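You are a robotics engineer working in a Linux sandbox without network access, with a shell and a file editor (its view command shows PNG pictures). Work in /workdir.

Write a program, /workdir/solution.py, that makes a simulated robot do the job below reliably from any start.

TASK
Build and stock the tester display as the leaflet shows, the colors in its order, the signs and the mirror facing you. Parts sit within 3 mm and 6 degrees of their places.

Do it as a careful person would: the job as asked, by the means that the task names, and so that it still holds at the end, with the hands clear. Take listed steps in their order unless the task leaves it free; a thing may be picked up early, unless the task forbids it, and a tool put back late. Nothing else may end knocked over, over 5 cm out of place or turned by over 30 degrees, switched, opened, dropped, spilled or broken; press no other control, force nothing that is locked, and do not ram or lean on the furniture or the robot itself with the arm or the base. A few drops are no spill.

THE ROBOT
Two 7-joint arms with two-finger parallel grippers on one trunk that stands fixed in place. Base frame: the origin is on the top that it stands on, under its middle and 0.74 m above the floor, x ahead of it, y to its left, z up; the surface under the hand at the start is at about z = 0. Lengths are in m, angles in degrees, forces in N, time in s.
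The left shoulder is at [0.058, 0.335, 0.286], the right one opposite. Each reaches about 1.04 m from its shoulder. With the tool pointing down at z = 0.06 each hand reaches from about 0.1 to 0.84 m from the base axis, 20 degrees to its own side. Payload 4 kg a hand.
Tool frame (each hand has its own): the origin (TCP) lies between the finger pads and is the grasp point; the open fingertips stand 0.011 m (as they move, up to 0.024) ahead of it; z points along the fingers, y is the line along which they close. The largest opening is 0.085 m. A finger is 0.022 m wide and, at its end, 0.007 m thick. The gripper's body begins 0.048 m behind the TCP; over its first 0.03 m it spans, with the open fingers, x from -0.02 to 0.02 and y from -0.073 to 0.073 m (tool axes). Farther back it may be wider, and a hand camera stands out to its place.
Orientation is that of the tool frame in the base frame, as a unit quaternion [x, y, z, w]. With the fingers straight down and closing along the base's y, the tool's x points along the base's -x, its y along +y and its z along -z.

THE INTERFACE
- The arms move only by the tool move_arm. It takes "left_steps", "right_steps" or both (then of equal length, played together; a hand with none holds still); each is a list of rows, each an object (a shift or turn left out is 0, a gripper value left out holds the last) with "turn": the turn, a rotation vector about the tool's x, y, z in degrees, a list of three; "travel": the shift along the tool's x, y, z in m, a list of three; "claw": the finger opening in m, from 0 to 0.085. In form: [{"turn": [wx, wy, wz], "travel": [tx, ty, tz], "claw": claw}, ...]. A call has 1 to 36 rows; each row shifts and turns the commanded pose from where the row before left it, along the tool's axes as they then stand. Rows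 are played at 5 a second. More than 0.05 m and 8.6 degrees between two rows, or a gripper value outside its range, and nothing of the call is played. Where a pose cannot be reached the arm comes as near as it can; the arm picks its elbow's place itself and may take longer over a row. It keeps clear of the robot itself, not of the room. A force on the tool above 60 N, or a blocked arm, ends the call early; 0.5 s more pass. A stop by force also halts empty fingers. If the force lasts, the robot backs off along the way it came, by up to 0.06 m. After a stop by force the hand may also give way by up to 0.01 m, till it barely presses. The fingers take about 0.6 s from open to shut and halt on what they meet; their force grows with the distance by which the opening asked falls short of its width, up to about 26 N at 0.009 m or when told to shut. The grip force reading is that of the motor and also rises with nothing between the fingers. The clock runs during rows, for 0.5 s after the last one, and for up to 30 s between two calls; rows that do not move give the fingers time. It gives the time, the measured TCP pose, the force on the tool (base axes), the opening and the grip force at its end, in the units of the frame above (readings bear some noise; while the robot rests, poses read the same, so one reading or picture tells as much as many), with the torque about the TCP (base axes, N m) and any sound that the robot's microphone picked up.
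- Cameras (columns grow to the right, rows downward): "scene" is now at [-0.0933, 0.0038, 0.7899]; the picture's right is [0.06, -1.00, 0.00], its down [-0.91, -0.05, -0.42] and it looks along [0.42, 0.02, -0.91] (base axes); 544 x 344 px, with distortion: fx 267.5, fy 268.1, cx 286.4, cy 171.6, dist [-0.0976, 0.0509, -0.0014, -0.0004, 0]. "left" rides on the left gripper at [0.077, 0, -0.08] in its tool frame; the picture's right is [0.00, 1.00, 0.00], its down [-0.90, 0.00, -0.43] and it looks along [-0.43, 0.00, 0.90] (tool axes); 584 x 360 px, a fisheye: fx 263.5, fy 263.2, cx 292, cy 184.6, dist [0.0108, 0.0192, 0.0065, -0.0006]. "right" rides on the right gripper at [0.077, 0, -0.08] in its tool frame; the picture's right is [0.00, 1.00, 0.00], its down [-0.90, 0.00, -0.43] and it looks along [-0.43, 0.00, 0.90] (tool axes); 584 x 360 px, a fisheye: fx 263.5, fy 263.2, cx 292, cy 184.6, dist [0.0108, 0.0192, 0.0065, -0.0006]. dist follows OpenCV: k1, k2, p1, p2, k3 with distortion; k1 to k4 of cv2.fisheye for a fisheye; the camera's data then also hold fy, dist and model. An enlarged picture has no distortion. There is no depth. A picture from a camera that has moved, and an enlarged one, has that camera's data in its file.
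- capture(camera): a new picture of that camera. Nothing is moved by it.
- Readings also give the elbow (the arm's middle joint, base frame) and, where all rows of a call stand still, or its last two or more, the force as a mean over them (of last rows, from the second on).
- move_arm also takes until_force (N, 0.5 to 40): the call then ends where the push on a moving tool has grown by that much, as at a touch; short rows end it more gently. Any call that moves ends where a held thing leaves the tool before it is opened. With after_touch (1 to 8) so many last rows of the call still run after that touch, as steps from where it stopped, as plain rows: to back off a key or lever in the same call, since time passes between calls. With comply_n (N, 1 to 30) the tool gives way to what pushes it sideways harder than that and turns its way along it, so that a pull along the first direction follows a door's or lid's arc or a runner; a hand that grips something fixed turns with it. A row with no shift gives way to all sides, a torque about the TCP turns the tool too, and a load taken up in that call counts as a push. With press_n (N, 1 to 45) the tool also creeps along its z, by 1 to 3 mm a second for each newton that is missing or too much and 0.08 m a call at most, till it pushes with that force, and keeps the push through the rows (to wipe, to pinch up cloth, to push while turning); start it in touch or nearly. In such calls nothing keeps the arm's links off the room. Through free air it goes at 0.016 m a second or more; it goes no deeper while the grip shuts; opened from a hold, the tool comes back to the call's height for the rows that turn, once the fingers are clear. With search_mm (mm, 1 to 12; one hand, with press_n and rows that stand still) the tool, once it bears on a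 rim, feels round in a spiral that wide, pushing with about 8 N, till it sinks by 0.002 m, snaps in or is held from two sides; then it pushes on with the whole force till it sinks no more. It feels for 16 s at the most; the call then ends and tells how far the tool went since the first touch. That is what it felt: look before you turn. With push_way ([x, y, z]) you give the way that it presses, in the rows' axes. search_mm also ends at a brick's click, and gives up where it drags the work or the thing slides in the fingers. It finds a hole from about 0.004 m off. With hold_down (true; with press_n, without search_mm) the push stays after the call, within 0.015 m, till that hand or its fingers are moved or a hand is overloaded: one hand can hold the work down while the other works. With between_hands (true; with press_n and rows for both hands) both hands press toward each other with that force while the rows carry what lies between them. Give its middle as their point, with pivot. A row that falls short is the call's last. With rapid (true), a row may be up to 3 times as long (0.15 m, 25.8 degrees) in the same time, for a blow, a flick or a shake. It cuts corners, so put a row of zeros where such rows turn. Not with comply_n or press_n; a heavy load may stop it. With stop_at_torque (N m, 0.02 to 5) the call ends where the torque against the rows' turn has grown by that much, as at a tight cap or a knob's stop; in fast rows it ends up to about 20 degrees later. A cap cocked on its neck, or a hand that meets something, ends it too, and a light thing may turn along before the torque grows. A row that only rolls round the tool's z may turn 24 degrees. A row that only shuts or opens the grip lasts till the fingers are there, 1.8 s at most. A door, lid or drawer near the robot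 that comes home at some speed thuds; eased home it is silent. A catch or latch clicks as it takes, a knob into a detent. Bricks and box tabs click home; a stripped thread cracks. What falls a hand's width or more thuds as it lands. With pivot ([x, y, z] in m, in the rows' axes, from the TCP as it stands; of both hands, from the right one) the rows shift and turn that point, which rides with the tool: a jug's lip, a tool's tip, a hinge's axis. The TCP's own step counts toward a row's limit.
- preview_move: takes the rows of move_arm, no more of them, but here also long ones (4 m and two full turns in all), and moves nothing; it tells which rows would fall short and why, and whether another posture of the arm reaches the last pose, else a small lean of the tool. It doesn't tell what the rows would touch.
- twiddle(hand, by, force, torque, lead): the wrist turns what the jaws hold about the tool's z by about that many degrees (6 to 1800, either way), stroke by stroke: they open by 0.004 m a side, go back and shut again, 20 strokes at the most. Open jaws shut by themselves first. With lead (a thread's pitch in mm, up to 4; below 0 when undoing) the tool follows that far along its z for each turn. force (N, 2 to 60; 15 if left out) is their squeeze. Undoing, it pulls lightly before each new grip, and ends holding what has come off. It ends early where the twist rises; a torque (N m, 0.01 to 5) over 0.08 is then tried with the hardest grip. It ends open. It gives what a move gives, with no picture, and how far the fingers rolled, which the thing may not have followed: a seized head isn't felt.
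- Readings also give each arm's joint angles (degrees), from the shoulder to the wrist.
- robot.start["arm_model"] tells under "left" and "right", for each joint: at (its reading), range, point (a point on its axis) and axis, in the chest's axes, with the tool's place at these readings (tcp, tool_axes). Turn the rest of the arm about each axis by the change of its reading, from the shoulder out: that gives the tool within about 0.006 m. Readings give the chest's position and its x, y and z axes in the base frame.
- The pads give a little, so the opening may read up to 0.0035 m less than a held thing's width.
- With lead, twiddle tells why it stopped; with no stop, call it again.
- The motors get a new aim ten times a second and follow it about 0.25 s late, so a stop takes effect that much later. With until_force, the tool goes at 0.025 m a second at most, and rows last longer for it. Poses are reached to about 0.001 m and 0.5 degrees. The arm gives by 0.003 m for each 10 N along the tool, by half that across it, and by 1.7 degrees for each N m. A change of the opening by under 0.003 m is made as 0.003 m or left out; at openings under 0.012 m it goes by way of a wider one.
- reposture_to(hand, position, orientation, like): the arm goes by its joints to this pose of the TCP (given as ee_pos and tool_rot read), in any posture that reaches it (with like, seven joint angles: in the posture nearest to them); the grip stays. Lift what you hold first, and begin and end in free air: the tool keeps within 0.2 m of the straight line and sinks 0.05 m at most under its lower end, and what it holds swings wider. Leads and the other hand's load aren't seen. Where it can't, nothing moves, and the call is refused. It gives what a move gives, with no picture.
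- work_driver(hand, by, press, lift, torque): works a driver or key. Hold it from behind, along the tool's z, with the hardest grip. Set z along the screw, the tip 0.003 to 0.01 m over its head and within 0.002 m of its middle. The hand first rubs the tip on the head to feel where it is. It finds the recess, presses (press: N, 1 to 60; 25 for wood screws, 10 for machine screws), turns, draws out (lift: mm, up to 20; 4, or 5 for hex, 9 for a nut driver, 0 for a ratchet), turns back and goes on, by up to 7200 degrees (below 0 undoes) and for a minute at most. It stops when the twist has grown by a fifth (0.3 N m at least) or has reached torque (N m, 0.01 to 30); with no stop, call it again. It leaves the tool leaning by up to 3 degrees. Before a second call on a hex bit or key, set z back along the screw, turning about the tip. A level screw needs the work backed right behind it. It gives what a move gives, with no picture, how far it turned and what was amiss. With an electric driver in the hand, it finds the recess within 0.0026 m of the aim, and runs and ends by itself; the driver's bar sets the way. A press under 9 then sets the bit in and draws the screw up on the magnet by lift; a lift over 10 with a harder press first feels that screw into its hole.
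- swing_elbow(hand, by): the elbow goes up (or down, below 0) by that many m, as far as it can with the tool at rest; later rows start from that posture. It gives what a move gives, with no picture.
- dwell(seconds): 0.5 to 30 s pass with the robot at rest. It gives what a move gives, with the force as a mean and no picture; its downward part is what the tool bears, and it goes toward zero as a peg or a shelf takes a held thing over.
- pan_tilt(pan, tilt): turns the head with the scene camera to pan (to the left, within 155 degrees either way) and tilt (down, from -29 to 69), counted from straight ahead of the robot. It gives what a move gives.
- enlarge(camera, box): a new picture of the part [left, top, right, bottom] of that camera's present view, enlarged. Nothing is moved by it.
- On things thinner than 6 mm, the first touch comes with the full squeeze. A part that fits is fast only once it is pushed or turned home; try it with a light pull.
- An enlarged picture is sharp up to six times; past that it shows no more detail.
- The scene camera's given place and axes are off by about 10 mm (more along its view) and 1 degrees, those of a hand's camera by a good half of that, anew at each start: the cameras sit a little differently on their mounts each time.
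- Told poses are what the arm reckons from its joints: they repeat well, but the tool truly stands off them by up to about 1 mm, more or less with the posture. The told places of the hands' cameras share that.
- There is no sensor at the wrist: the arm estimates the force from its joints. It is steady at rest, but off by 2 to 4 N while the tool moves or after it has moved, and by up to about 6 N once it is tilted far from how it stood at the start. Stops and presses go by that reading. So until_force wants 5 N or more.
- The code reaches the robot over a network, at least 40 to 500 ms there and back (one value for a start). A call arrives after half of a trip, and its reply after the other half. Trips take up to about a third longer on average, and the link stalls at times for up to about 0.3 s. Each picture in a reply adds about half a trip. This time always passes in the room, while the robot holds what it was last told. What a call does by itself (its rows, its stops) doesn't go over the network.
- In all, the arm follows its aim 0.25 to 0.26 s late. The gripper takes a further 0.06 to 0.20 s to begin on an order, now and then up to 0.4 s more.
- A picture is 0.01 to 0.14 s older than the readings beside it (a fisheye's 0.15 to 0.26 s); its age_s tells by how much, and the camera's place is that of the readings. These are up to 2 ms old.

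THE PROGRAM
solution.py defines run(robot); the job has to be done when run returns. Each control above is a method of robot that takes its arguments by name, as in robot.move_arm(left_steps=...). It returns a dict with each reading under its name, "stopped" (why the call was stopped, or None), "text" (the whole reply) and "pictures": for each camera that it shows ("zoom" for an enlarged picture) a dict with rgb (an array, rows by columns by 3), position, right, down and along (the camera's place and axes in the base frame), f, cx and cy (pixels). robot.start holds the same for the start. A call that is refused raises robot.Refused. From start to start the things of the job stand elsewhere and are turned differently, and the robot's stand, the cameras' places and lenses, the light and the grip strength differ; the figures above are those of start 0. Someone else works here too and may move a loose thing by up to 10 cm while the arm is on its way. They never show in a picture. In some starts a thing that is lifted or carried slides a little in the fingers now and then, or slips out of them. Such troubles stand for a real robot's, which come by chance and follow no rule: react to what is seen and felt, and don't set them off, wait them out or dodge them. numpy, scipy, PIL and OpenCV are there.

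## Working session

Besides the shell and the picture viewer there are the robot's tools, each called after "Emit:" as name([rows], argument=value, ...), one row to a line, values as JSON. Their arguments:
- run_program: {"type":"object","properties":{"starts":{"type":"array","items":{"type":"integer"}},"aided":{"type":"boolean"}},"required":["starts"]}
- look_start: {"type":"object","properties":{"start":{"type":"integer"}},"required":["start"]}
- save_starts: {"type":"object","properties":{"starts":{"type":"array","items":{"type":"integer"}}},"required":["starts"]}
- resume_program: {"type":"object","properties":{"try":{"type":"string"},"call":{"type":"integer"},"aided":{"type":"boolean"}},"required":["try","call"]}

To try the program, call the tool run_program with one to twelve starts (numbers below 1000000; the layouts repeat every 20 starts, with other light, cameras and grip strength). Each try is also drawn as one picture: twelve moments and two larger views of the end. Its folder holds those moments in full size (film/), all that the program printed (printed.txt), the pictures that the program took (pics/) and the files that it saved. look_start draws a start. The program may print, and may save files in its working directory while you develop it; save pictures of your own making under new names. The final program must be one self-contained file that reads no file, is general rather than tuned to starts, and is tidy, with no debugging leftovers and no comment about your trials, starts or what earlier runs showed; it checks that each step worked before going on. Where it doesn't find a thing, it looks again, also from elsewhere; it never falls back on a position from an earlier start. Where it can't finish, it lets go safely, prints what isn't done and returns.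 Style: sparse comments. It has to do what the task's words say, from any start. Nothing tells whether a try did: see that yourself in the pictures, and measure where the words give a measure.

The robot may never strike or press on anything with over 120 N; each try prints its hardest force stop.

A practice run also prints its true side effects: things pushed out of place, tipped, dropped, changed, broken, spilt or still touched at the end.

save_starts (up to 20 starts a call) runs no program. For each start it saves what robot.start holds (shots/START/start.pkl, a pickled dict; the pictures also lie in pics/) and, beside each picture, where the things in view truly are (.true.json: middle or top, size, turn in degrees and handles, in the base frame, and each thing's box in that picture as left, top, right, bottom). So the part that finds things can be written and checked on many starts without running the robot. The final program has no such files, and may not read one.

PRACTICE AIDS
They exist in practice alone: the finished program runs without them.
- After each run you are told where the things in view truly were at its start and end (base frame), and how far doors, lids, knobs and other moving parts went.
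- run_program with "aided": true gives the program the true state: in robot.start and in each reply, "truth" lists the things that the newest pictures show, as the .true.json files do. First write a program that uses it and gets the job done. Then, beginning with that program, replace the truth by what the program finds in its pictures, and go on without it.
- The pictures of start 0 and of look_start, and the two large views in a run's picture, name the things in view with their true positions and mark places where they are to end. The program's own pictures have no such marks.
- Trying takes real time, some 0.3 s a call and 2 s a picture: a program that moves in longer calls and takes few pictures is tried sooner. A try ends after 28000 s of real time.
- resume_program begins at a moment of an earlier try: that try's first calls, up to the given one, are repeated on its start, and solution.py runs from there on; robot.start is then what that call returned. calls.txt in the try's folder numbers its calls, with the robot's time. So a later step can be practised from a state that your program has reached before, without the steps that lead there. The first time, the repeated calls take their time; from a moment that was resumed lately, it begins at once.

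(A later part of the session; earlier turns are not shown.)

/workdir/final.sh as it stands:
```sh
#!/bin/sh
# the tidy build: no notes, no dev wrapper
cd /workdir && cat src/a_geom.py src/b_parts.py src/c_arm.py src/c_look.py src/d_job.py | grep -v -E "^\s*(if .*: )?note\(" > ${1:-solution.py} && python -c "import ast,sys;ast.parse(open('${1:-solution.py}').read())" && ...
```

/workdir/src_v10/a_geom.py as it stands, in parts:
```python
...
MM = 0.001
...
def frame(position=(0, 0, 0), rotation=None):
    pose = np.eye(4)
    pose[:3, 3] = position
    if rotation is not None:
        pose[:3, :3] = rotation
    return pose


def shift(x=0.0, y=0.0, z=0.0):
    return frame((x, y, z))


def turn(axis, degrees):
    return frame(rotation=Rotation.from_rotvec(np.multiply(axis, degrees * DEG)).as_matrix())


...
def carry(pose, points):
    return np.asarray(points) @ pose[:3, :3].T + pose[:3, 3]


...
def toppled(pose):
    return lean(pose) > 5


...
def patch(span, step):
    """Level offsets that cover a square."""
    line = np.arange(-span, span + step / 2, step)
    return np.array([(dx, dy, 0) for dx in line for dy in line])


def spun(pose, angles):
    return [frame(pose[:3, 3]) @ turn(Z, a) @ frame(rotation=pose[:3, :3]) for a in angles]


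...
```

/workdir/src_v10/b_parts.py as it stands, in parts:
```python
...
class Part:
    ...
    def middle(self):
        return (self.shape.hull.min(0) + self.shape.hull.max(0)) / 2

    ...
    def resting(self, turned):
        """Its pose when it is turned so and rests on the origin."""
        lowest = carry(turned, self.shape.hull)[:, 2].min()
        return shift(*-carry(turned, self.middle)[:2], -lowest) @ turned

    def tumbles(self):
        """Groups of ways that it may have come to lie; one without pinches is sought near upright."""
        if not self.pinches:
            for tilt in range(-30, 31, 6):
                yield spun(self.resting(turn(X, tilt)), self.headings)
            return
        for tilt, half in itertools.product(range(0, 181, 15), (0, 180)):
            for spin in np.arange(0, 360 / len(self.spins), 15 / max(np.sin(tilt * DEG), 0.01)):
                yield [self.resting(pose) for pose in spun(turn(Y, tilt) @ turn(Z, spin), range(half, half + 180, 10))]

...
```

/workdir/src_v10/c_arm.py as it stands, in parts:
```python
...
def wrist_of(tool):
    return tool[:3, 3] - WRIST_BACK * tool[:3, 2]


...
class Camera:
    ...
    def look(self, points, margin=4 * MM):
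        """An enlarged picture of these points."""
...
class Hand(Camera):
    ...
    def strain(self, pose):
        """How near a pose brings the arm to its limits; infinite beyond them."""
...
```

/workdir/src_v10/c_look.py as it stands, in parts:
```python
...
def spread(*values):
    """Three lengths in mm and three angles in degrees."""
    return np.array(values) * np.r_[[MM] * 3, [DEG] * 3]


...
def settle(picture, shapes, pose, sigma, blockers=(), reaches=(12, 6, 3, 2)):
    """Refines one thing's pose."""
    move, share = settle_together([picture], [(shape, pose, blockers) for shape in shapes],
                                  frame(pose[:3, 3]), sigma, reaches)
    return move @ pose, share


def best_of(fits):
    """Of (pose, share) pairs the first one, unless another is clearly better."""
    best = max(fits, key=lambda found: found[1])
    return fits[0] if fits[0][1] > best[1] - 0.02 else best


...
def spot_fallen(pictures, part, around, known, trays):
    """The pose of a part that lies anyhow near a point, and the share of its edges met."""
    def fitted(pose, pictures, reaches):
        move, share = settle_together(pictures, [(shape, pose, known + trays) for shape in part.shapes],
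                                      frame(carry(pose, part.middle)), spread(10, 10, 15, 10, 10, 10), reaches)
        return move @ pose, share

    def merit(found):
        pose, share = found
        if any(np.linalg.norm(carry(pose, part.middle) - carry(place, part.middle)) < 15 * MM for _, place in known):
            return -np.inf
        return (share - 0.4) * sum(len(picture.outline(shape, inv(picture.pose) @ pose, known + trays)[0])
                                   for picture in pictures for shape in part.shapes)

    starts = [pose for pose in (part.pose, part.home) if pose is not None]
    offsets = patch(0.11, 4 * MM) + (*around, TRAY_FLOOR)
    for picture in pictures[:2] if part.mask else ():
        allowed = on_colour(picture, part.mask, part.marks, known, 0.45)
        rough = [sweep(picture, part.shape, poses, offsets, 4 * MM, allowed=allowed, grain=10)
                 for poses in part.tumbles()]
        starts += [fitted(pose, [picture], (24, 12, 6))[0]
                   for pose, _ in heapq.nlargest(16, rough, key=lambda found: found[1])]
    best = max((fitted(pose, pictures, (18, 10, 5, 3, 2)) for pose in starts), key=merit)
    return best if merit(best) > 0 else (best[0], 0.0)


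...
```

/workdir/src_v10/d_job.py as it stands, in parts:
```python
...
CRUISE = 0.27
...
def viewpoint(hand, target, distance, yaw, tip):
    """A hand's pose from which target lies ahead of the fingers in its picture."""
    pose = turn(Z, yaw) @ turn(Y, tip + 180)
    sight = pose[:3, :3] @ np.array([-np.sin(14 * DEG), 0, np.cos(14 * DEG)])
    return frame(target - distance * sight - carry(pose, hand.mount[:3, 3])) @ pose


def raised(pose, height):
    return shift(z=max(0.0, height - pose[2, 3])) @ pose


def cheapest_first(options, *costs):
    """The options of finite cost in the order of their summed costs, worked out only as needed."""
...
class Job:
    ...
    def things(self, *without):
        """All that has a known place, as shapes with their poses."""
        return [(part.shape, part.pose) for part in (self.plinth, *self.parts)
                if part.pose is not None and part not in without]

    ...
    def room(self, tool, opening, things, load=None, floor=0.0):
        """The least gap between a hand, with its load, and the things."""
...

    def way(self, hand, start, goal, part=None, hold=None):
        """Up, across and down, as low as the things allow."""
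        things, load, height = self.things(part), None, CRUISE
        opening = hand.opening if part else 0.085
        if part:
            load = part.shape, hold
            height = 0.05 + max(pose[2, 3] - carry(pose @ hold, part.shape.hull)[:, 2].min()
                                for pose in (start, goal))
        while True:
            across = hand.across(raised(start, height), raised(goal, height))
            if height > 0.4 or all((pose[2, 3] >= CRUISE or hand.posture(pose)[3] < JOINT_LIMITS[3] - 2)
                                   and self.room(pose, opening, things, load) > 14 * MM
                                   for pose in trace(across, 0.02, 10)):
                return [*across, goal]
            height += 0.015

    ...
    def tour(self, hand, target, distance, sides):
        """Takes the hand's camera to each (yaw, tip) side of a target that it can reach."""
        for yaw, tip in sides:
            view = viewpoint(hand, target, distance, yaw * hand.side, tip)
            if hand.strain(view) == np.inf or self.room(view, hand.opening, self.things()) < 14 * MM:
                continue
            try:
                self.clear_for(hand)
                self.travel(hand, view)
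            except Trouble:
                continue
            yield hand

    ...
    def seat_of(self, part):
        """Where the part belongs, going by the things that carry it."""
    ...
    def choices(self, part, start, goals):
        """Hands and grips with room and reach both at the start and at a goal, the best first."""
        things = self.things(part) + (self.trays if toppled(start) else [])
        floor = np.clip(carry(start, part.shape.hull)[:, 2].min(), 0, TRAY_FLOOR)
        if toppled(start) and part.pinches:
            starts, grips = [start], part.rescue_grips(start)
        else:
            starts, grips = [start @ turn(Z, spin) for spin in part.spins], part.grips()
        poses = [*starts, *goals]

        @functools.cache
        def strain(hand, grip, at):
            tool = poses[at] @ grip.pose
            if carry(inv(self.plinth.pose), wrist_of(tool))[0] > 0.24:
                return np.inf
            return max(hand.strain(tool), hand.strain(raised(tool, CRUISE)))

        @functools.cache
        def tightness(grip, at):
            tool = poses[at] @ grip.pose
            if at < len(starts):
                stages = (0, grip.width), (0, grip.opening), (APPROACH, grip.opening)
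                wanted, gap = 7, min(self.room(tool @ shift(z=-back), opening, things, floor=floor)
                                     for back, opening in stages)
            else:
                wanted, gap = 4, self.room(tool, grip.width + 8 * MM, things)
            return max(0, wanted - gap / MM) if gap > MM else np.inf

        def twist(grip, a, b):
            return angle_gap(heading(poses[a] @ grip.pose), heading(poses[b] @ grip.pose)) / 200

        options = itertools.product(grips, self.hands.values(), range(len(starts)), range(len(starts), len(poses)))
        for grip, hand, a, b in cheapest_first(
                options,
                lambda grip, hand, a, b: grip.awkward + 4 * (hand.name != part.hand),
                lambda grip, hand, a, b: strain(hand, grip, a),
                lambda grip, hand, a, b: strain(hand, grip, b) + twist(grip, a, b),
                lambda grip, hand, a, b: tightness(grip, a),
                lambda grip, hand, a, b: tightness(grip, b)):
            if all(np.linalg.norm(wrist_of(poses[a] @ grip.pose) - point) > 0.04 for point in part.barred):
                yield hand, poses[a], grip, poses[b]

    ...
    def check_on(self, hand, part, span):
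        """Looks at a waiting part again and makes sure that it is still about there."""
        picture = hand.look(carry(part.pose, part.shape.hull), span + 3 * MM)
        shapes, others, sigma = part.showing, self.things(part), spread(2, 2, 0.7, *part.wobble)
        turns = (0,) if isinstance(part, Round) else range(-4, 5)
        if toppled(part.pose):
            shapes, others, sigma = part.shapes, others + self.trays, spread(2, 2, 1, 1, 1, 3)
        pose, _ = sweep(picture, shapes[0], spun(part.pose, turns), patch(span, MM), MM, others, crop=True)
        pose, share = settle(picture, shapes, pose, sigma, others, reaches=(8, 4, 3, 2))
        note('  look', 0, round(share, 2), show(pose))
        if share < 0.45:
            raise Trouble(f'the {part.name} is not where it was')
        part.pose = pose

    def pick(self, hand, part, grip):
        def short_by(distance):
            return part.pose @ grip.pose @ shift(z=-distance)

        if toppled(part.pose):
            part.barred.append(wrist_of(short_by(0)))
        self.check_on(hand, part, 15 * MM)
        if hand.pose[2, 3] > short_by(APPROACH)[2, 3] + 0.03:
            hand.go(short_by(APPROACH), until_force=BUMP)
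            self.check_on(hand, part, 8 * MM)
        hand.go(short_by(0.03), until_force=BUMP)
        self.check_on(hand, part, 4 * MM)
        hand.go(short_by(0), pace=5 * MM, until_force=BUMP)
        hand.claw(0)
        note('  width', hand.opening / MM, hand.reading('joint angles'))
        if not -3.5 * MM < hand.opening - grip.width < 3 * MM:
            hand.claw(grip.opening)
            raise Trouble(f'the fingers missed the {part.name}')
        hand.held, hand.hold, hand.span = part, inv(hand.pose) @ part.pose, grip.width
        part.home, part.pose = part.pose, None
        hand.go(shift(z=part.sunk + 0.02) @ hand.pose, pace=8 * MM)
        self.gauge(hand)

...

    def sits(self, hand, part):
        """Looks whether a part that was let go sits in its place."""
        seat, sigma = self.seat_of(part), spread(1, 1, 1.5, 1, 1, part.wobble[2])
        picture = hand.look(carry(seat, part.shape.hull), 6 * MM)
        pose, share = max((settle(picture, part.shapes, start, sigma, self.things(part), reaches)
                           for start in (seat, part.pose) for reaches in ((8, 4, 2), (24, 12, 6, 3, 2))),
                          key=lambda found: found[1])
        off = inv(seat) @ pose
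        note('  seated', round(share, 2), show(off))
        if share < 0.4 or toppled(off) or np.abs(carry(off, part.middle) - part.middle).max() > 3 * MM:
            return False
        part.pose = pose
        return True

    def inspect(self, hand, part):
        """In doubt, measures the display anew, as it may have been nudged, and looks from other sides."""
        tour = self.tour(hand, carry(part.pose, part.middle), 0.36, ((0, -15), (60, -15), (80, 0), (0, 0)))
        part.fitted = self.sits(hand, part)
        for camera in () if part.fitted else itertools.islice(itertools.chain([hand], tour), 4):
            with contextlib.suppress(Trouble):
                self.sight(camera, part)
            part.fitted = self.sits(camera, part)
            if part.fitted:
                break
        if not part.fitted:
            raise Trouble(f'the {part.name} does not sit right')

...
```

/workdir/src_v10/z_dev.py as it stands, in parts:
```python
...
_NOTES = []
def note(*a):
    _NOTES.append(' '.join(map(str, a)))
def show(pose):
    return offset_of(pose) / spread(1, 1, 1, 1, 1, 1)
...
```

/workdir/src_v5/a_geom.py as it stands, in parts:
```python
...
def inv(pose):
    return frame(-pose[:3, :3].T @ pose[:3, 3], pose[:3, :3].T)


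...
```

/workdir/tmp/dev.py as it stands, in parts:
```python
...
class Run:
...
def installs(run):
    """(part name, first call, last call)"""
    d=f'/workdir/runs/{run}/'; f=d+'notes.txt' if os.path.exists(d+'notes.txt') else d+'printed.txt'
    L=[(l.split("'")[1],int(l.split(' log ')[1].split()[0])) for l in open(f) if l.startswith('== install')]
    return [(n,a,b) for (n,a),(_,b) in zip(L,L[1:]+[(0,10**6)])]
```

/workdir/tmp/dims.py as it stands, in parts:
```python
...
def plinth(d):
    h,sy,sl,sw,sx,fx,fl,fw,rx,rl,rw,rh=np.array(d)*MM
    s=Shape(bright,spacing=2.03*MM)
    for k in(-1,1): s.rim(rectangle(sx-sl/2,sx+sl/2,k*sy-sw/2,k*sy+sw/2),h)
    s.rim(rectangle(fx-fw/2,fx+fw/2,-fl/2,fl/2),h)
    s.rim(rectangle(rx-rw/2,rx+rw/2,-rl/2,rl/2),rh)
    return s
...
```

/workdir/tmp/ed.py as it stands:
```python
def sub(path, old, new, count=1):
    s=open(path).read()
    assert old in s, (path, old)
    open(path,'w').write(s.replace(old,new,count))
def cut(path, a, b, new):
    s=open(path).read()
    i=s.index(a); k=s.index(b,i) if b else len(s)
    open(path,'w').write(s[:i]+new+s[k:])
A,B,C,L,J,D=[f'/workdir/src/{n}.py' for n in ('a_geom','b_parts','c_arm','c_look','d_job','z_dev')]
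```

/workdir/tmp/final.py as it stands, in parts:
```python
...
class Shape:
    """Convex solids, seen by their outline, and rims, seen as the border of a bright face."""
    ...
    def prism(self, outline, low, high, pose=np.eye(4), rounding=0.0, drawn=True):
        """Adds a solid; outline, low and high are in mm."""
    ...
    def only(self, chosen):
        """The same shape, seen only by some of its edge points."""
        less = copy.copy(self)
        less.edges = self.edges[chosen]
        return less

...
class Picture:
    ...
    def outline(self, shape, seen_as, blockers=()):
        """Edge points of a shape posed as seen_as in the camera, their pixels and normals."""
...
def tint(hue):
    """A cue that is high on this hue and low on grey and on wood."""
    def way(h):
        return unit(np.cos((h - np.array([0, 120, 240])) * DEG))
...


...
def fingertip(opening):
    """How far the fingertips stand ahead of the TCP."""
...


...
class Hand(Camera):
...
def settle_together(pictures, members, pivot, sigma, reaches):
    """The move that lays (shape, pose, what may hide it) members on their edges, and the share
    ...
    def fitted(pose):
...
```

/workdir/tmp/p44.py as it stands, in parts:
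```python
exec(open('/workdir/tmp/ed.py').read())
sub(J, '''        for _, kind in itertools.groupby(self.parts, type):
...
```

View /workdir/tmp/a.png

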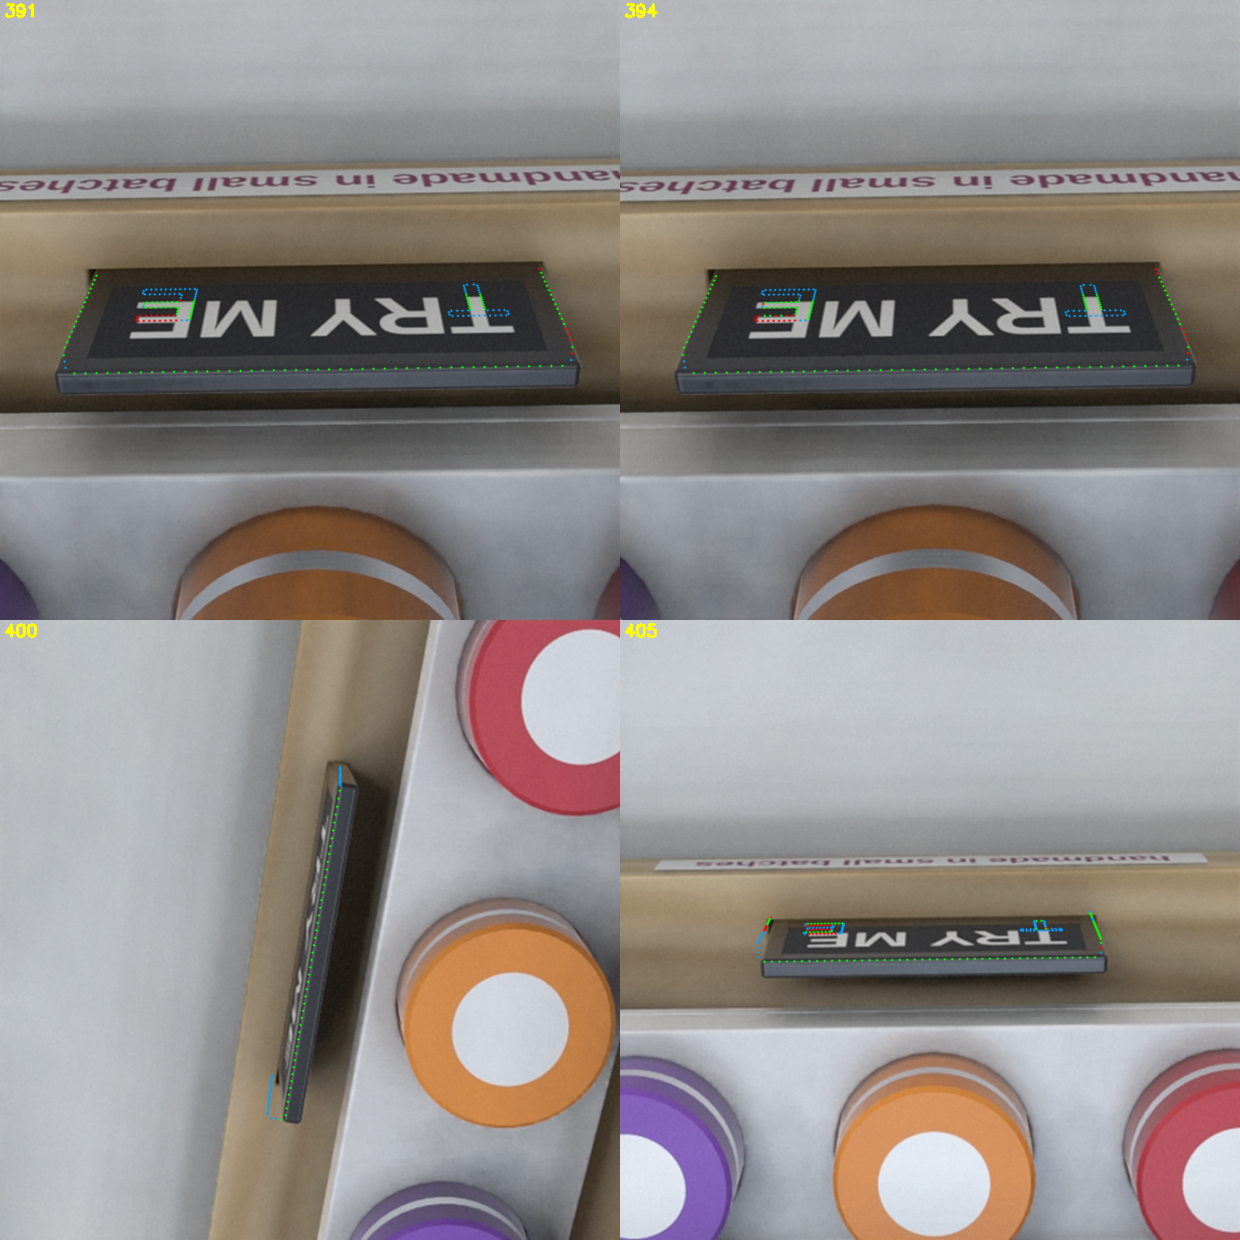

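```bash
cd /workdir && cat > tmp/p45.py <<'EOF'
exec(open('/workdir/tmp/ed.py').read())
cut(J, "    def sits(self, hand, part):", "    def inspect(self, hand, part):", '''    def sits(self, hand, part):
        """Looks whether a part that was let go sits in its place."""
        def in_place(pose):
            off = inv(seat) @ pose
            return not toppled(off) and np.abs(carry(off, part.middle) - part.middle).max() < 3 * MM

        seat, sigma = self.seat_of(part), spread(1, 1, 1.5, 1, 1, part.wobble[2])
        picture = hand.look(carry(seat, part.shape.hull), 6 * MM)
        starts = [(start, reaches) for start in (seat, part.pose) for reaches in ((8, 4, 2), (24, 12, 6, 3, 2))]
        starts += [(frame(offset) @ seat, (6, 3, 2)) for offset in patch(1.5 * MM, 1.5 * MM)]
        fits = [settle(picture, part.shapes, start, sigma, self.things(part), reaches) for start, reaches in starts]
        pose, share = best_of([found for found in fits if in_place(found[0])] or [(seat, 0.0)])
        note('  seated', round(share, 2), show(inv(seat) @ pose), round(max(s for _, s in fits), 2))
        if share < max(0.4, best_of(fits)[1] - 0.15):
            return False
        part.pose = pose
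        return True

''')
sub(J, '''        if toppled(part.pose):
            part.barred.append(wrist_of(short_by(0)))
''', '''        part.barred.append(wrist_of(short_by(0)))
''')
sub(J, '''        hand.held, hand.hold, hand.span = part''', '''        part.barred.pop()
        hand.held, hand.hold, hand.span = part''')
sub(J, "things = self.things(part) + (self.trays if toppled(start) else [])", "things = self.things(part) + ([] if part.home is None else self.trays)")
sub(B, "yield spun(self.resting(turn(X, tilt)), self.headings)", "yield spun(self.resting(turn(X, tilt)), np.mean(self.headings) + np.arange(-88, 89, 4))")
EOF
python tmp/p45.py; cat > tmp/t8.py <<'EOF'
exec(open('/workdir/tmp/dev.py').read())
import time
for name in sys.argv[1:]:
    R=Run(name); marks=sorted(R.states); out=[]; bad=[]
    for pname,a,b in installs(name):
        b=min(b,len(R.log)-1)
        # first picture after the last release
        rel=[i for i in range(a,b+1) if R.log[i][0]=='move_arm' and any(k.endswith('steps') and len(v)==3 and v[0].get('claw',0)>0 and 'travel' not in v[0] for k,v in R.log[i][1].items())]
        if not rel: continue
        c=next(i for i in range(rel[-1],b+1) if R.log[i][0]=='enlarge')
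        after=[m for m in marks if m>=c]
        job=R.job(after[0] if after else marks[-1],c)
        P={p.name:p for p in job.parts}; part=P[pname]; hand=job.hands[R.log[c][1]['camera']]
        pic=hand.picture(R.log[c][2]['pictures']['zoom']); hand.look=lambda *a: pic
        seat=job.seat_of(part); part.fitted=False
        if not after: 
            # the last part: the display as last sighted is not in the states
            pass
        res=''
        for off in (np.eye(4),shift(z=-.012),shift(z=-.006),shift(.005),shift(0,.005),turn(Y,9),turn(X,9)):
            job.seat_of=lambda p: seat@off; part.pose=seat@off; _NOTES.clear()
            ok=job.sits(hand,part); res+='Y' if ok else '.'
            if len(res)==1: first=_NOTES[-1].split()[1]+'/'+_NOTES[-1].split()[-1]
        out.append('%s %s %s'%(pname[:3]+pname[-1],first,res))
    print(name,' | '.join(out),flush=True)
EOF
(timeout 570 python tmp/t8.py 031_start7016 031_start7012 026_start2011 > tmp/o1.txt 2>&1 & timeout 570 python tmp/t8.py 031_start7015 031_start7013 026_start3001 > tmp/o2.txt 2>&1; wait); cat tmp/o1.txt tmp/o2.txt
```

```text
031_start7016 lefe 0.92/0.92 Y...... | rige 1.0/1.0 Y...... | potr 1.0/1.0 Y...... | tesr 1.0/1.0 Y...... | mirr 0.75/0.75 Y...... | tes4 0.83/0.83 YY..... | tes3 1.0/1.0 Y...... | tes2 0.85/0.86 YY..... | tes1 0.76/0.77 YY..... | pot1 0.78/0.79 Y...... | pot2 0.81/0.82 Y...... | pot3 0.83/0.83 Y...... | sman 0.75/0.75 YYY.... | hean 0.98/0.99 YYYYY.Y
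031_start7012 lefe 0.99/1.0 Y...... | rige 0.99/0.99 Y...... | potr 1.0/1.0 Y...... | tesr 1.0/1.0 Y....Y. | mirr 0.71/0.72 Y...... | tes4 0.84/0.84 YY..... | tes3 0.65/0.96 ....... | tes2 0.85/0.85 YY..... | tes1 0.81/0.81 YY..... | pot1 0.85/0.86 Y...... | pot2 0.81/0.83 Y...... | pot3 0.83/0.83 Y...... | sman 0.86/0.86 YYYYYY. | hean 0.96/0.98 YYY....
026_start2011 lefe 0.97/0.98 Y...... | rige 0.99/0.99 Y...... | potr 0.99/0.99 Y...... | tesr 1.0/1.0 Y....Y. | mirr 0.68/0.69 Y...... | tes4 0.81/0.81 YY..... | tes3 0.74/0.74 Y...... | tes2 0.8/0.82 YY..... | tes1 0.8/0.8 Y...... | pot1 0.8/0.81 Y...... | pot2 0.81/0.81 Y...... | pot3 0.81/0.81 Y...... | sman 0.95/0.95 Y.Y.Y.. | hean 0.98/0.98 YYY.Y.Y
031_start7015 lefe 0.94/0.94 Y...... | rige 0.98/0.99 Y...... | potr 1.0/1.0 Y...... | tesr 1.0/1.0 Y....Y. | mirr 0.78/0.78 Y...... | tes4 0.89/0.89 YYY.... | tes3 0.71/0.71 YY..... | tes2 0.8/0.8 YY..... | tes1 0.82/0.82 YYY.... | pot1 0.87/0.87 Y...... | pot2 0.9/0.9 Y...... | pot3 0.82/0.82 Y...... | sman 0.97/0.97 Y.YYYY. | hean 0.99/1.0 YYY.Y.Y
031_start7013 lefe 0.92/0.93 Y...... | rige 0.97/0.98 Y...... | potr 1.0/1.0 Y...... | tesr 1.0/1.0 Y....Y. | mirr 0.75/0.75 Y...... | tes4 0.86/0.86 YYY.... | tes3 0.65/0.65 Y...... | tes2 0.82/0.83 YY..... | tes1 1.0/1.0 YY..... | pot1 0.85/0.85 Y...... | pot2 0.87/0.87 Y...... | pot3 0.82/0.83 Y...... | sman 0.97/0.97 Y.YYY.. | hean 0.99/0.99 YYY.Y.Y
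026_start3001 lefe 1.0/1.0 Y...... | rige 0.99/0.99 Y...... | potr 1.0/1.0 Y...... | tesr 1.0/1.0 Y...... | mirr 0.77/0.78 Y...... | tes4 0.74/0.74 YY..... | tes3 0.78/0.79 YY..... | tes2 0.81/0.81 YY..... | tes1 0.83/0.83 YY..... | pot1 0.78/0.8 Y...... | pot2 0.79/0.8 Y...... | pot3 0.84/0.85 Y...... | sman 0.76/0.76 Y.Y.... | hean 1.0/1.0 YYY.Y..
```

```bash
cd /workdir && cat > tmp/p46.py <<'EOF'
exec(open('/workdir/tmp/ed.py').read())
sub(J, '''        starts = [(start, reaches) for start in (seat, part.pose) for reaches in ((8, 4, 2), (24, 12, 6, 3, 2))]
        starts += [(frame(offset) @ seat, (6, 3, 2)) for offset in patch(1.5 * MM, 1.5 * MM)]
''', '''        starts = list(itertools.product((seat, part.pose), ((8, 4, 2), (24, 12, 6, 3, 2))))
        starts += [(frame(offset) @ seat, (6, 3, 2)) for offset in patch(1.5 * MM, 1.5 * MM)]
        starts += [(shift(z=share * part.depth) @ seat, (12, 6, 3, 2)) for share in (0.5, 1)]
''')
EOF
python tmp/p46.py; (timeout 570 python tmp/t8.py 031_start7016 031_start7012 026_start2011 > tmp/o1.txt 2>&1 & timeout 570 python tmp/t8.py 031_start7015 031_start7013 026_start3001 > tmp/o2.txt 2>&1; wait); cat tmp/o1.txt tmp/o2.txt | sed 's/lefe.*mirr/mirr/'
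```

```text
031_start7016 mirr 0.75/0.75 Y...... | tes4 0.83/0.83 Y...... | tes3 1.0/1.0 Y...... | tes2 0.85/0.86 Y...... | tes1 0.76/0.77 Y...... | pot1 0.78/0.79 Y...... | pot2 0.81/0.82 Y...... | pot3 0.83/0.83 Y...... | sman 0.75/0.75 Y...... | hean 0.98/0.99 YYYYY.Y
031_start7012 mirr 0.71/0.72 Y...... | tes4 0.84/0.84 Y...... | tes3 0.65/0.96 ....... | tes2 0.85/0.87 Y...... | tes1 0.81/0.81 Y...... | pot1 0.85/0.86 Y...... | pot2 0.81/0.83 Y...... | pot3 0.83/0.83 Y...... | sman 0.86/0.86 YY.YYY. | hean 0.96/0.98 YYY....
026_start2011 mirr 0.68/0.69 Y...... | tes4 0.81/0.81 Y...... | tes3 0.74/0.74 Y...... | tes2 0.83/0.83 Y...... | tes1 0.8/0.8 Y...... | pot1 0.8/0.81 Y...... | pot2 0.81/0.81 Y...... | pot3 0.81/0.81 Y...... | sman 0.95/0.95 Y...Y.. | hean 0.98/0.98 YYY.Y.Y
031_start7015 mirr 0.78/0.78 Y...... | tes4 0.89/0.89 Y...... | tes3 0.71/0.71 Y...... | tes2 0.8/0.8 Y...... | tes1 0.82/0.82 YYY.... | pot1 0.87/0.87 Y...... | pot2 0.9/0.9 Y...... | pot3 0.82/0.82 Y...... | sman 0.97/0.97 Y..YYY. | hean 0.99/1.0 YYY.Y.Y
031_start7013 mirr 0.75/0.75 Y...... | tes4 0.86/0.86 Y...... | tes3 0.65/0.65 Y...... | tes2 0.82/0.83 Y...... | tes1 1.0/1.0 Y...... | pot1 0.85/0.85 Y...... | pot2 0.87/0.87 Y...... | pot3 0.82/0.83 Y...... | sman 0.97/0.97 Y..YY.. | hean 0.99/0.99 YYY.Y.Y
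026_start3001 mirr 0.77/0.78 Y...... | tes4 0.74/0.74 Y...... | tes3 0.78/0.8 Y...... | tes2 0.81/0.81 Y...... | tes1 0.83/0.83 Y...... | pot1 0.78/0.8 Y...... | pot2 0.79/0.8 Y...... | pot3 0.84/0.85 Y...... | sman 0.76/0.76 Y.Y.... | hean 1.0/1.0 YYY.Y..
```

```bash
cd /workdir && cat > tmp/p47.py <<'EOF'
exec(open('/workdir/tmp/ed.py').read())
sub(J, "things = self.things(part) + ([] if part.home is None else self.trays)", "things = self.things(part) + (self.trays if toppled(start) or part.home is not None else [])")
sub(J, '''            if carry(inv(self.plinth.pose), wrist_of(tool))[0] > 0.24:
                return np.inf
            return max(hand.strain(tool), hand.strain(raised(tool, CRUISE)))
''', '''            return np.inf if self.near_leaflet(tool) else max(hand.strain(tool), hand.strain(raised(tool, CRUISE)))
''')
sub(J, '''            if hand.strain(view) == np.inf or self.room(view, hand.opening, self.things()) < 14 * MM:
''', '''            cramped = self.near_leaflet(view) or self.room(view, hand.opening, self.things()) < 14 * MM
            if cramped or hand.strain(view) == np.inf:
''')
sub(J, '''    def way(self, hand, start, goal''', '''    def near_leaflet(self, tool):
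        return self.plinth.pose is not None and carry(inv(self.plinth.pose), wrist_of(tool))[0] > 0.24

    def way(self, hand, start, goal''')
EOF
python tmp/p47.py; cat > tmp/t9.py <<'EOF'
exec(open('/workdir/tmp/dev.py').read())
for name in sorted(os.path.basename(d) for d in glob.glob('/workdir/runs/031_*')):
    R=Run(name); job=R.job(min(R.states)); x,y=job.plinth.pose[:2,3]; out=[]
    def ok(hand,target,d,sides): 
        vs=[viewpoint(hand,np.array(target),d,yaw*hand.side,tip) for yaw,tip in sides]
        return ''.join('.' if hand.strain(v)==np.inf else 'L' if job.near_leaflet(v) else 'r' if job.room(v,.085,job.things())<.014 else '#' for v in vs)
    l,r=job.hands.values()
    S=((0, 15), (0, -15), (80, -15), (40, 15), (80, 5), (0, 0), (-30, 0))
    out+=[ok(h,(x,y,0),.37,S) for h in (l,r)]
    out+=['views',''.join(ok(l if a[1]>y else r,(*a,0),.45,[(0,25 if a[0]<.25 else 5)]) for a in ((0.12, -0.1), (x, y - 0.29), (0.12, 0.15), (x, y + 0.28)))]
    S=((0, 0), (70, -15), (0, 25), (0, -20), (-40, 10), (40, 20), (90, 15))
    for p in job.parts:
        if p.name in ('left side','right side','pot tier','tester 1','tester 3','pot 1','pot 2','pot 3','header sign') and p.pose is not None:
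            size=np.ptp(p.shape.hull,axis=0); m=np.r_[carry(p.pose,p.middle)[:2],p.middle[2]]
            out+=[p.name[:2]+p.name[-1]+':%d'%sum(ok(h,m,.3+.4*np.linalg.norm(size),S).count('#') for h in (l,r))]
    out+=['bare:%d'%sum(ok(h,(x+.16,y,.03),.333,S).count('#') for h in (l,r))]
    print(name[4:],*out)
EOF
python tmp/t9.py
```

```text
start7000 ####### ##.#### views #### lee:7 rie:6 por:4 te3:7 te1:9 po1:12 po2:8 po3:7 hen:6 bare:7
start7002 ####### ####### views #### lee:9 rie:6 por:5 te3:6 te1:7 po1:8 po2:7 po3:8 hen:4 bare:8
start7003 ####### ##.#### views #### lee:6 rie:7 por:4 te3:7 te1:9 po1:12 po2:8 po3:12 hen:6 bare:7
start7007 ####### ####### views #### lee:7 rie:6 por:4 te3:7 te1:7 po1:9 po2:7 po3:7 hen:6 bare:8
start7008 ####### ####### views #### lee:7 rie:7 por:5 te3:6 te1:7 po1:5 po2:3 po3:2 hen:3 bare:10
start7009 ####### ####### views #### lee:7 rie:5 por:4 te3:7 te1:7 po1:6 po2:3 po3:7 hen:6 bare:10
start7010 ####### #..#### views #L#. lee:4 rie:3 por:5 te3:9 te1:12 po1:11 po2:7 po3:7 hen:8 bare:8
start7012 ####### ####### views #### lee:9 rie:4 por:4 te3:6 te1:8 po1:7 po2:3 po3:12 hen:5 bare:10
start7013 #r##### #.##### views #L#L lee:6 rie:5 por:4 te3:4 te1:6 po1:7 po2:2 po3:6 hen:4 bare:10
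start7014 ####### ####### views #### lee:8 rie:4 por:4 te3:7 te1:8 po1:7 po2:5 po3:3 hen:6 bare:10
start7015 #r##### #.##### views #L#L lee:6 rie:8 por:4 te3:5 te1:4 po1:2 po2:2 po3:6 hen:4 bare:10
start7016 ####### #..#### views #L#L lee:4 rie:5 por:3 te3:6 te1:8 po1:7 po2:3 po3:6 hen:6 bare:10
```

```bash
cd /workdir && cat > tmp/p48.py <<'EOF'
exec(open('/workdir/tmp/ed.py').read())
sub(J, '''        return self.plinth.pose is not None and carry(inv(self.plinth.pose), wrist_of(tool))[0] > 0.24
''', '''        if self.plinth.pose is None or tool[2, 3] > CRUISE + 0.02:
            return False
        return carry(inv(self.plinth.pose), wrist_of(tool))[0] > 0.24
''')
EOF
python tmp/p48.py; python tmp/t9.py | cut -c1-120; ./final.sh tmp/final.py; wc tmp/final.py; awk 'length>110{print FILENAME":"FNR": "length}' tmp/final.py | wc -l; awk 'length>100' tmp/final.py | wc -l; awk 'length>110{print FNR": "$0}' tmp/final.py
```

```text
start7000 ####### ##.#### views #### lee:7 rie:6 por:4 te3:7 te1:9 po1:12 po2:8 po3:7 hen:6 bare:7
start7002 ####### ####### views #### lee:9 rie:7 por:6 te3:6 te1:7 po1:8 po2:7 po3:8 hen:4 bare:8
start7003 ####### ##.#### views #### lee:6 rie:7 por:4 te3:7 te1:9 po1:12 po2:8 po3:12 hen:6 bare:7
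start7007 ####### ####### views #### lee:7 rie:6 por:4 te3:7 te1:7 po1:9 po2:7 po3:7 hen:6 bare:8
start7008 ####### ####### views #### lee:7 rie:7 por:6 te3:6 te1:7 po1:5 po2:3 po3:2 hen:3 bare:10
start7009 ####### ####### views #### lee:7 rie:5 por:5 te3:7 te1:7 po1:6 po2:3 po3:7 hen:7 bare:10
start7010 ####### #..#### views ###. lee:5 rie:3 por:5 te3:9 te1:12 po1:11 po2:7 po3:7 hen:10 bare:8
start7012 ####### ####### views #### lee:9 rie:5 por:5 te3:6 te1:8 po1:7 po2:3 po3:12 hen:5 bare:10
start7013 #r##### #.##### views #### lee:6 rie:6 por:5 te3:4 te1:6 po1:7 po2:2 po3:6 hen:5 bare:10
start7014 ####### ####### views #### lee:8 rie:5 por:4 te3:7 te1:8 po1:7 po2:5 po3:3 hen:7 bare:10
start7015 #r##### #.##### views #### lee:6 rie:8 por:5 te3:5 te1:4 po1:2 po2:2 po3:6 hen:5 bare:10
start7016 ####### #..#### views #### lee:4 rie:5 por:3 te3:6 te1:8 po1:7 po2:3 po3:6 hen:7 bare:10
 1772  9930 80925 tmp/final.py
10
47
555:                 yield [self.resting(pose) for pose in spun(turn(Y, tilt) @ turn(Z, spin), range(half, half + 180, 10))]
664:         self.shape = Shape(tint(hue), 1 * MM).prism(self.outline, self.taper, self.height, rounding=self.rounding)
925:         return np.maximum(0, [(35 - elbow) / 10, 2 * (elbow - 141.5), (25 - wrist) / 10, (abs(roll) - 120) / 12]).sum()
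1059:                                       frame(carry(pose, part.middle)), spread(10, 10, 15, 10, 10, 10), reaches)
1064:         if any(np.linalg.norm(carry(pose, part.middle) - carry(place, part.middle)) < 15 * MM for _, place in known):
1086:             return shape.only((np.abs(x) > 15 * MM) | (np.abs(y) < span / 2 - 2 * MM) | (z > fingertip(span) + 5 * MM))
1452:             return np.inf if self.near_leaflet(tool) else max(hand.strain(tool), hand.strain(raised(tool, CRUISE)))
1468:         options = itertools.product(grips, self.hands.values(), range(len(starts)), range(len(starts), len(poses)))
1564:             move, share = settle_together(pictures, [(shape, start @ pose, rest) for shape, pose, rest in members],
1659:         fits = [settle(picture, part.shapes, start, sigma, self.things(part), reaches) for start, reaches in starts]
```

```bash
cd /workdir && cat > tmp/p49.py <<'EOF'
exec(open('/workdir/tmp/ed.py').read())
sub(B, '''                yield [self.resting(pose) for pose in spun(turn(Y, tilt) @ turn(Z, spin), range(half, half + 180, 10))]
''', '''                ways = spun(turn(Y, tilt) @ turn(Z, spin), range(half, half + 180, 10))
                yield [self.resting(way) for way in ways]
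''')
sub(B, '''        self.shape = Shape(tint(hue), 1 * MM).prism(self.outline, self.taper, self.height, rounding=self.rounding)
''', '''        self.shape = Shape(tint(hue), 1 * MM)
        self.shape.prism(self.outline, self.taper, self.height, rounding=self.rounding)
''')
sub(C, '''        return np.maximum(0, [(35 - elbow) / 10, 2 * (elbow - 141.5), (25 - wrist) / 10, (abs(roll) - 120) / 12]).sum()
''', '''        excess = (35 - elbow) / 10, 2 * (elbow - 141.5), (25 - wrist) / 10, (abs(roll) - 120) / 12
        return np.maximum(0, excess).sum()
''')
cut(L, "    def fitted(pose, pictures, reaches):", "    starts = [pose for pose in (part.pose", '''    def fitted(pose, pictures, reaches):
        members = [(shape, pose, known + trays) for shape in part.shapes]
        move, share = settle_together(pictures, members, frame(carry(pose, part.middle)),
                                      spread(10, 10, 15, 10, 10, 10), reaches)
        return move @ pose, share

    def merit(found):
        pose, share = found
        middle = carry(pose, part.middle)
        if any(np.linalg.norm(middle - carry(place, part.middle)) < 15 * MM for _, place in known):
            return -np.inf
        return (share - 0.4) * sum(len(picture.outline(shape, inv(picture.pose) @ pose, known + trays)[0])
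                                   for picture in pictures for shape in part.shapes)

''')
sub(L, '''            return shape.only((np.abs(x) > 15 * MM) | (np.abs(y) < span / 2 - 2 * MM) | (z > fingertip(span) + 5 * MM))
''', '''            return shape.only((np.abs(x) > 15 * MM) | (np.abs(y) < span / 2 - 2 * MM)
                              | (z > fingertip(span) + 5 * MM))
''')
sub(J, '''            return np.inf if self.near_leaflet(tool) else max(hand.strain(tool), hand.strain(raised(tool, CRUISE)))
''', '''            if self.near_leaflet(tool):
                return np.inf
            return max(hand.strain(tool), hand.strain(raised(tool, CRUISE)))
''')
sub(J, '''        options = itertools.product(grips, self.hands.values(), range(len(starts)), range(len(starts), len(poses)))
        for grip, hand, a, b in cheapest_first(
                options,
''', '''        for grip, hand, a, b in cheapest_first(
                itertools.product(grips, self.hands.values(), range(len(starts)), range(len(starts), len(poses))),
''')
sub(J, '''itertools.product(grips, self.hands.values(), range(len(starts)), range(len(starts), len(poses))),''',
       '''itertools.product(grips, self.hands.values(), origins, range(len(starts), len(poses))),''')
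sub(J, "        poses = [*starts, *goals]\n", "        poses, origins = [*starts, *goals], range(len(starts))\n")
sub(J, "            if at < len(starts):\n", "            if at in origins:\n")
sub(J, '''            move, share = settle_together(pictures, [(shape, start @ pose, rest) for shape, pose, rest in members],
                                          seat, spread(2, 2, 0.7, 0.2, 0.2, 0.4), reaches)
''', '''            moved = [(shape, start @ pose, rest) for shape, pose, rest in members]
            move, share = settle_together(pictures, moved, seat, spread(2, 2, 0.7, 0.2, 0.2, 0.4), reaches)
''')
sub(J, '''        fits = [settle(picture, part.shapes, start, sigma, self.things(part), reaches) for start, reaches in starts]
''', '''        fits = [settle(picture, part.shapes, start, sigma, self.things(part), reaches)
                for start, reaches in starts]
''')
EOF
python tmp/p49.py; ./final.sh tmp/final.py; awk 'length>110{print FNR": "$0}' tmp/final.py; cat > tmp/lint.py <<'EOF'
import ast,sys,collections
src=open(sys.argv[1]).read(); t=ast.parse(src)
loads=collections.Counter()
for n in ast.walk(t):
    if isinstance(n,ast.Name) and isinstance(n.ctx,ast.Load): loads[n.id]+=1
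    if isinstance(n,ast.Attribute) and isinstance(n.ctx,ast.Load): loads[n.attr]+=1
for n in ast.walk(t):
    if isinstance(n,(ast.FunctionDef,ast.ClassDef)) and not loads[n.name] and not n.name.startswith('__'): print('unused def',n.name)
    if isinstance(n,ast.Attribute) and isinstance(n.ctx,ast.Store) and not loads[n.attr]: print('unused attr',n.attr)
    if isinstance(n,ast.Name) and isinstance(n.ctx,ast.Store) and not loads[n.id] and n.id!='_': print('unused name',n.id,n.lineno)
    if isinstance(n,(ast.Import,ast.ImportFrom)):
        for a in n.names:
            if not loads[(a.asname or a.name).split('.')[0]]: print('unused import',a.name)
    if isinstance(n,ast.FunctionDef):
        L={m.id for m in ast.walk(n) if isinstance(m,ast.Name) and isinstance(m.ctx,ast.Load)}
        S={m.id for m in ast.walk(n) if isinstance(m,ast.Name) and isinstance(m.ctx,ast.Store)}|{a.arg for a in n.args.args}
        for x in S-L-{'_','self'}: print('unused local',n.name,x)
import builtins
defined={n.id for n in ast.walk(t) if isinstance(n,ast.Name) and isinstance(n.ctx,ast.Store)}|{n.name for n in ast.walk(t) if isinstance(n,(ast.FunctionDef,ast.ClassDef))}|{n.arg for n in ast.walk(t) if isinstance(n,ast.arg)}|{(a.asname or a.name) for n in ast.walk(t) if isinstance(n,(ast.Import,ast.ImportFrom)) for a in n.names}|{n.name for n in ast.walk(t) if isinstance(n,ast.ExceptHandler)}|set(dir(builtins))
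print('undefined',{n.id for n in ast.walk(t) if isinstance(n,ast.Name)}-defined)
EOF
python tmp/lint.py tmp/final.py; sed -n '/^class Job/,$p' tmp/final.py | sed -n '150,290p'
```

```text
unused local read_leaflet h
unused local landmarks eye
unused local in_the_way told
unused local bare_spot part
undefined set()
        def misses(x):
            return np.concatenate([(carry(posed(picture, x), hull) - carry(seen, hull)).ravel() / MM
                                   for picture, seen in views] + [x / sigma])

        first = least_squares(misses, np.zeros(12), x_scale=sigma).x
        terms = [(picture, Plinth.slots,
                  lambda x, p=picture, i=12 + 6 * n: nudge(x[i:i + 6]) @ posed(p, first + x[:12]), ())
                 for n, (picture, _) in enumerate(views)]
        arm_error = np.tile(spread(0.25, 0.25, 0.25, 0.03, 0.03, 0.03), len(views))
        x, share = fit(terms, np.r_[sigma, arm_error], (6, 3, 2))
        x = first + x[:12]
        if share < 0.8:
            raise Trouble(f'the views of the {hand.name} camera do not agree')
        hand.correction = nudge(x[:6])
        self.plinth.pose = level(self.plinth.pose @ nudge(x[6:]))

    def calibrate_scene(self):
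        picture, pose, share = self.sight_slots(self.scene, self.plinth.pose, 0.07)
        if share > 0.7:
            self.scene.correction = inv(picture.told) @ self.plinth.pose @ inv(pose) @ picture.pose

    def leaflet_views(self):
        for y in (0.22, 0.0, 0.44, -0.22):
            region = corners((0.15, y - 0.25, 0), (0.35, y + 0.25, 0.15))
            yield self.scene.look(carry(self.plinth.pose, region), 0)
        for y in (0.2, 0.35, 0.0, -0.2):
            hand = self.hands['left' if y >= 0 else 'right']
            middle = carry(self.plinth.pose, (0.27, y, 0.1))
            for camera in self.tour(hand, middle, 0.42, [(0, -25)]):
                yield camera.look(middle + corners((-0.06, -0.2, -0.1), (0.06, 0.2, 0.1)), 0)

    def read_order(self):
        hues = next(filter(None, map(read_leaflet, self.leaflet_views())), None)
        if hues is None:
            raise Trouble('the leaflet could not be read')
        rounds = sorted((p for p in self.parts if isinstance(p, Round)),
                        key=lambda p: (-p.seat[0, 3], -p.seat[1, 3]))
        for part, hue in zip(rounds, hues):
            part.paint(hue, [h for other, h in zip(rounds, hues) if type(other) is type(part)])

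    def views(self, close):
        """Pictures of the table, each with the middle of what it shows."""
        x, y = self.plinth.pose[:2, 3]
        for around in () if close else ((x, y + 0.28), (x, y - 0.29), (0.1, -0.1)):
            region = np.vstack([corners((-0.18, -0.2, 0), (0.18, 0.2, 0.06)), (0.12, 0, 0.22)])
            yield self.scene.look(carry(shift(*around), region), 0), around
        for around in ((0.12, -0.1), (x, y - 0.29), (0.12, 0.15), (x, y + 0.28)):
            hand = self.hands['left' if around[1] > y else 'right']
            for camera in self.tour(hand, np.r_[around, 0], 0.45, [(0, 25 if around[0] < 0.25 else 5)]):
                yield camera.look(carry(shift(*around), corners((-0.2, -0.2, 0), (0.2, 0.2, 0))), 0), around

    def survey(self, wanted, close=False):
        """Looks over the table till the wanted parts are found; close: with the hands' cameras only."""
        waiting = sorted((p for p in self.parts if not p.fitted), key=lambda p: p.mask is None)
        for picture, around in self.views(close):
            for part in list(waiting):
                centre, span = around, 0.2
                if part.mask is None:
                    if self.parts[-1].pose is None:
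                        continue
                    centre, span = carry(self.parts[-1].pose, part.holder), 0.03
                pose, share = spot(picture, part, centre, span, self.things(*waiting))
                if share > (0.55 if part.pose is None or part in wanted else 0.8):
                    part.pose = pose
                    waiting.remove(part)
            if not set(wanted) & set(waiting):
                return

    def place_trays(self):
        """Works out where the trays are from what stands in their holders."""
        sides, header = [p.pose for p in self.parts if isinstance(p, Side)], self.parts[-1].pose
        if all(pose is not None for pose in (*sides, header)):
            self.trays = [(PANEL_TRAY, between(*sides, 0.5)), (TESTER_TRAY, header)]

    def seek(self, part):
        """Looks closely round where a part fell or was last seen. Tells whether it is there."""
        around = part.fell_at if part.pose is None else carry(part.pose, part.middle)[:2]
        if around is None:
            return False
        size, middle = np.ptp(part.shape.hull, axis=0), np.r_[around, part.middle[2]]
        hands = sorted(self.hands.values(), key=lambda hand: -hand.side * around[1])
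        for hand in hands:
            hand.claw(0.085)
        sides = ((0, 0), (70, -15), (0, 25), (0, -20), (-40, 10), (40, 20), (90, 15))
        tours = (self.tour(hand, middle, 0.3 + 0.4 * np.linalg.norm(size), sides) for hand in hands)
        region = middle + corners(-size / 2 - (0.09, 0.09, 0), size / 2 + (0.09, 0.09, 0))
        pictures = [camera.look(region) for camera in itertools.islice(itertools.chain(*tours), 3)]
        if not pictures:
            return False
        others = self.things(part)
        for index, (shape, pose) in enumerate(self.trays):
            move, share = settle_together(pictures, [(shape, pose, others)], pose,
                                          spread(3, 3, 0.3, 0.05, 0.05, 1), (10, 6, 3, 2))
            if share > 0.4:
                self.trays[index] = shape, move @ pose
        pose, share = spot_fallen(pictures, part, around, others, self.trays)
        if share > 0.55:
            part.pose = pose
        return share > 0.55

    def follow_display(self):
        """Finds the display again, should it have been pushed away."""
        hull = Plinth.shape.hull
        picture = self.scene.look(carry(self.plinth.pose, hull), 0.11)
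        pose, score = sweep(picture, Plinth.shape, spun(self.plinth.pose, range(-30, 31, 2)),
                            patch(0.11, 3 * MM), 3 * MM)
        if score > 0.4 and np.abs(carry(pose, hull) - carry(self.plinth.pose, hull)).max() > 15 * MM:
            self.move_built(pose @ inv(self.plinth.pose))
            members = [(part.shape, part.pose, self.things(part)) for part in self.built]
            move, _ = settle_together([picture], members, pose, spread(6, 6, 0.3, 0.05, 0.05, 2),
                                      (20, 12, 6, 3))
            self.move_built(move)

    # ---- handling

    def seat_of(self, part):
        """Where the part belongs, going by the things that carry it."""
        carriers = self.carriers(part)
        if len(carriers) == 1:
            return carriers[0].pose @ inv(carriers[0].seat) @ part.seat
        left, right = (carry(side.pose @ inv(side.seat), (part.seat[0, 3], side.seat[1, 3], part.seat[2, 3]))
                       for side in carriers)
        across = unit(left - right)
        back = unit(np.cross(across, Z))
        return frame((left + right) / 2, np.c_[back, across, np.cross(back, across)])

    def carriers(self, part):
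        return [p for p in (self.plinth, *self.parts) if p.name in part.stands_on]

    def choices(self, part, start, goals):
        """Hands and grips with room and reach both at the start and at a goal, the best first."""
        things = self.things(part) + (self.trays if toppled(start) or part.home is not None else [])
        floor = np.clip(carry(start, part.shape.hull)[:, 2].min(), 0, TRAY_FLOOR)
        if toppled(start) and part.pinches:
            starts, grips = [start], part.rescue_grips(start)
        else:
            starts, grips = [start @ turn(Z, spin) for spin in part.spins], part.grips()
        poses, origins = [*starts, *goals], range(len(starts))

        @functools.cache
        def strain(hand, grip, at):
```

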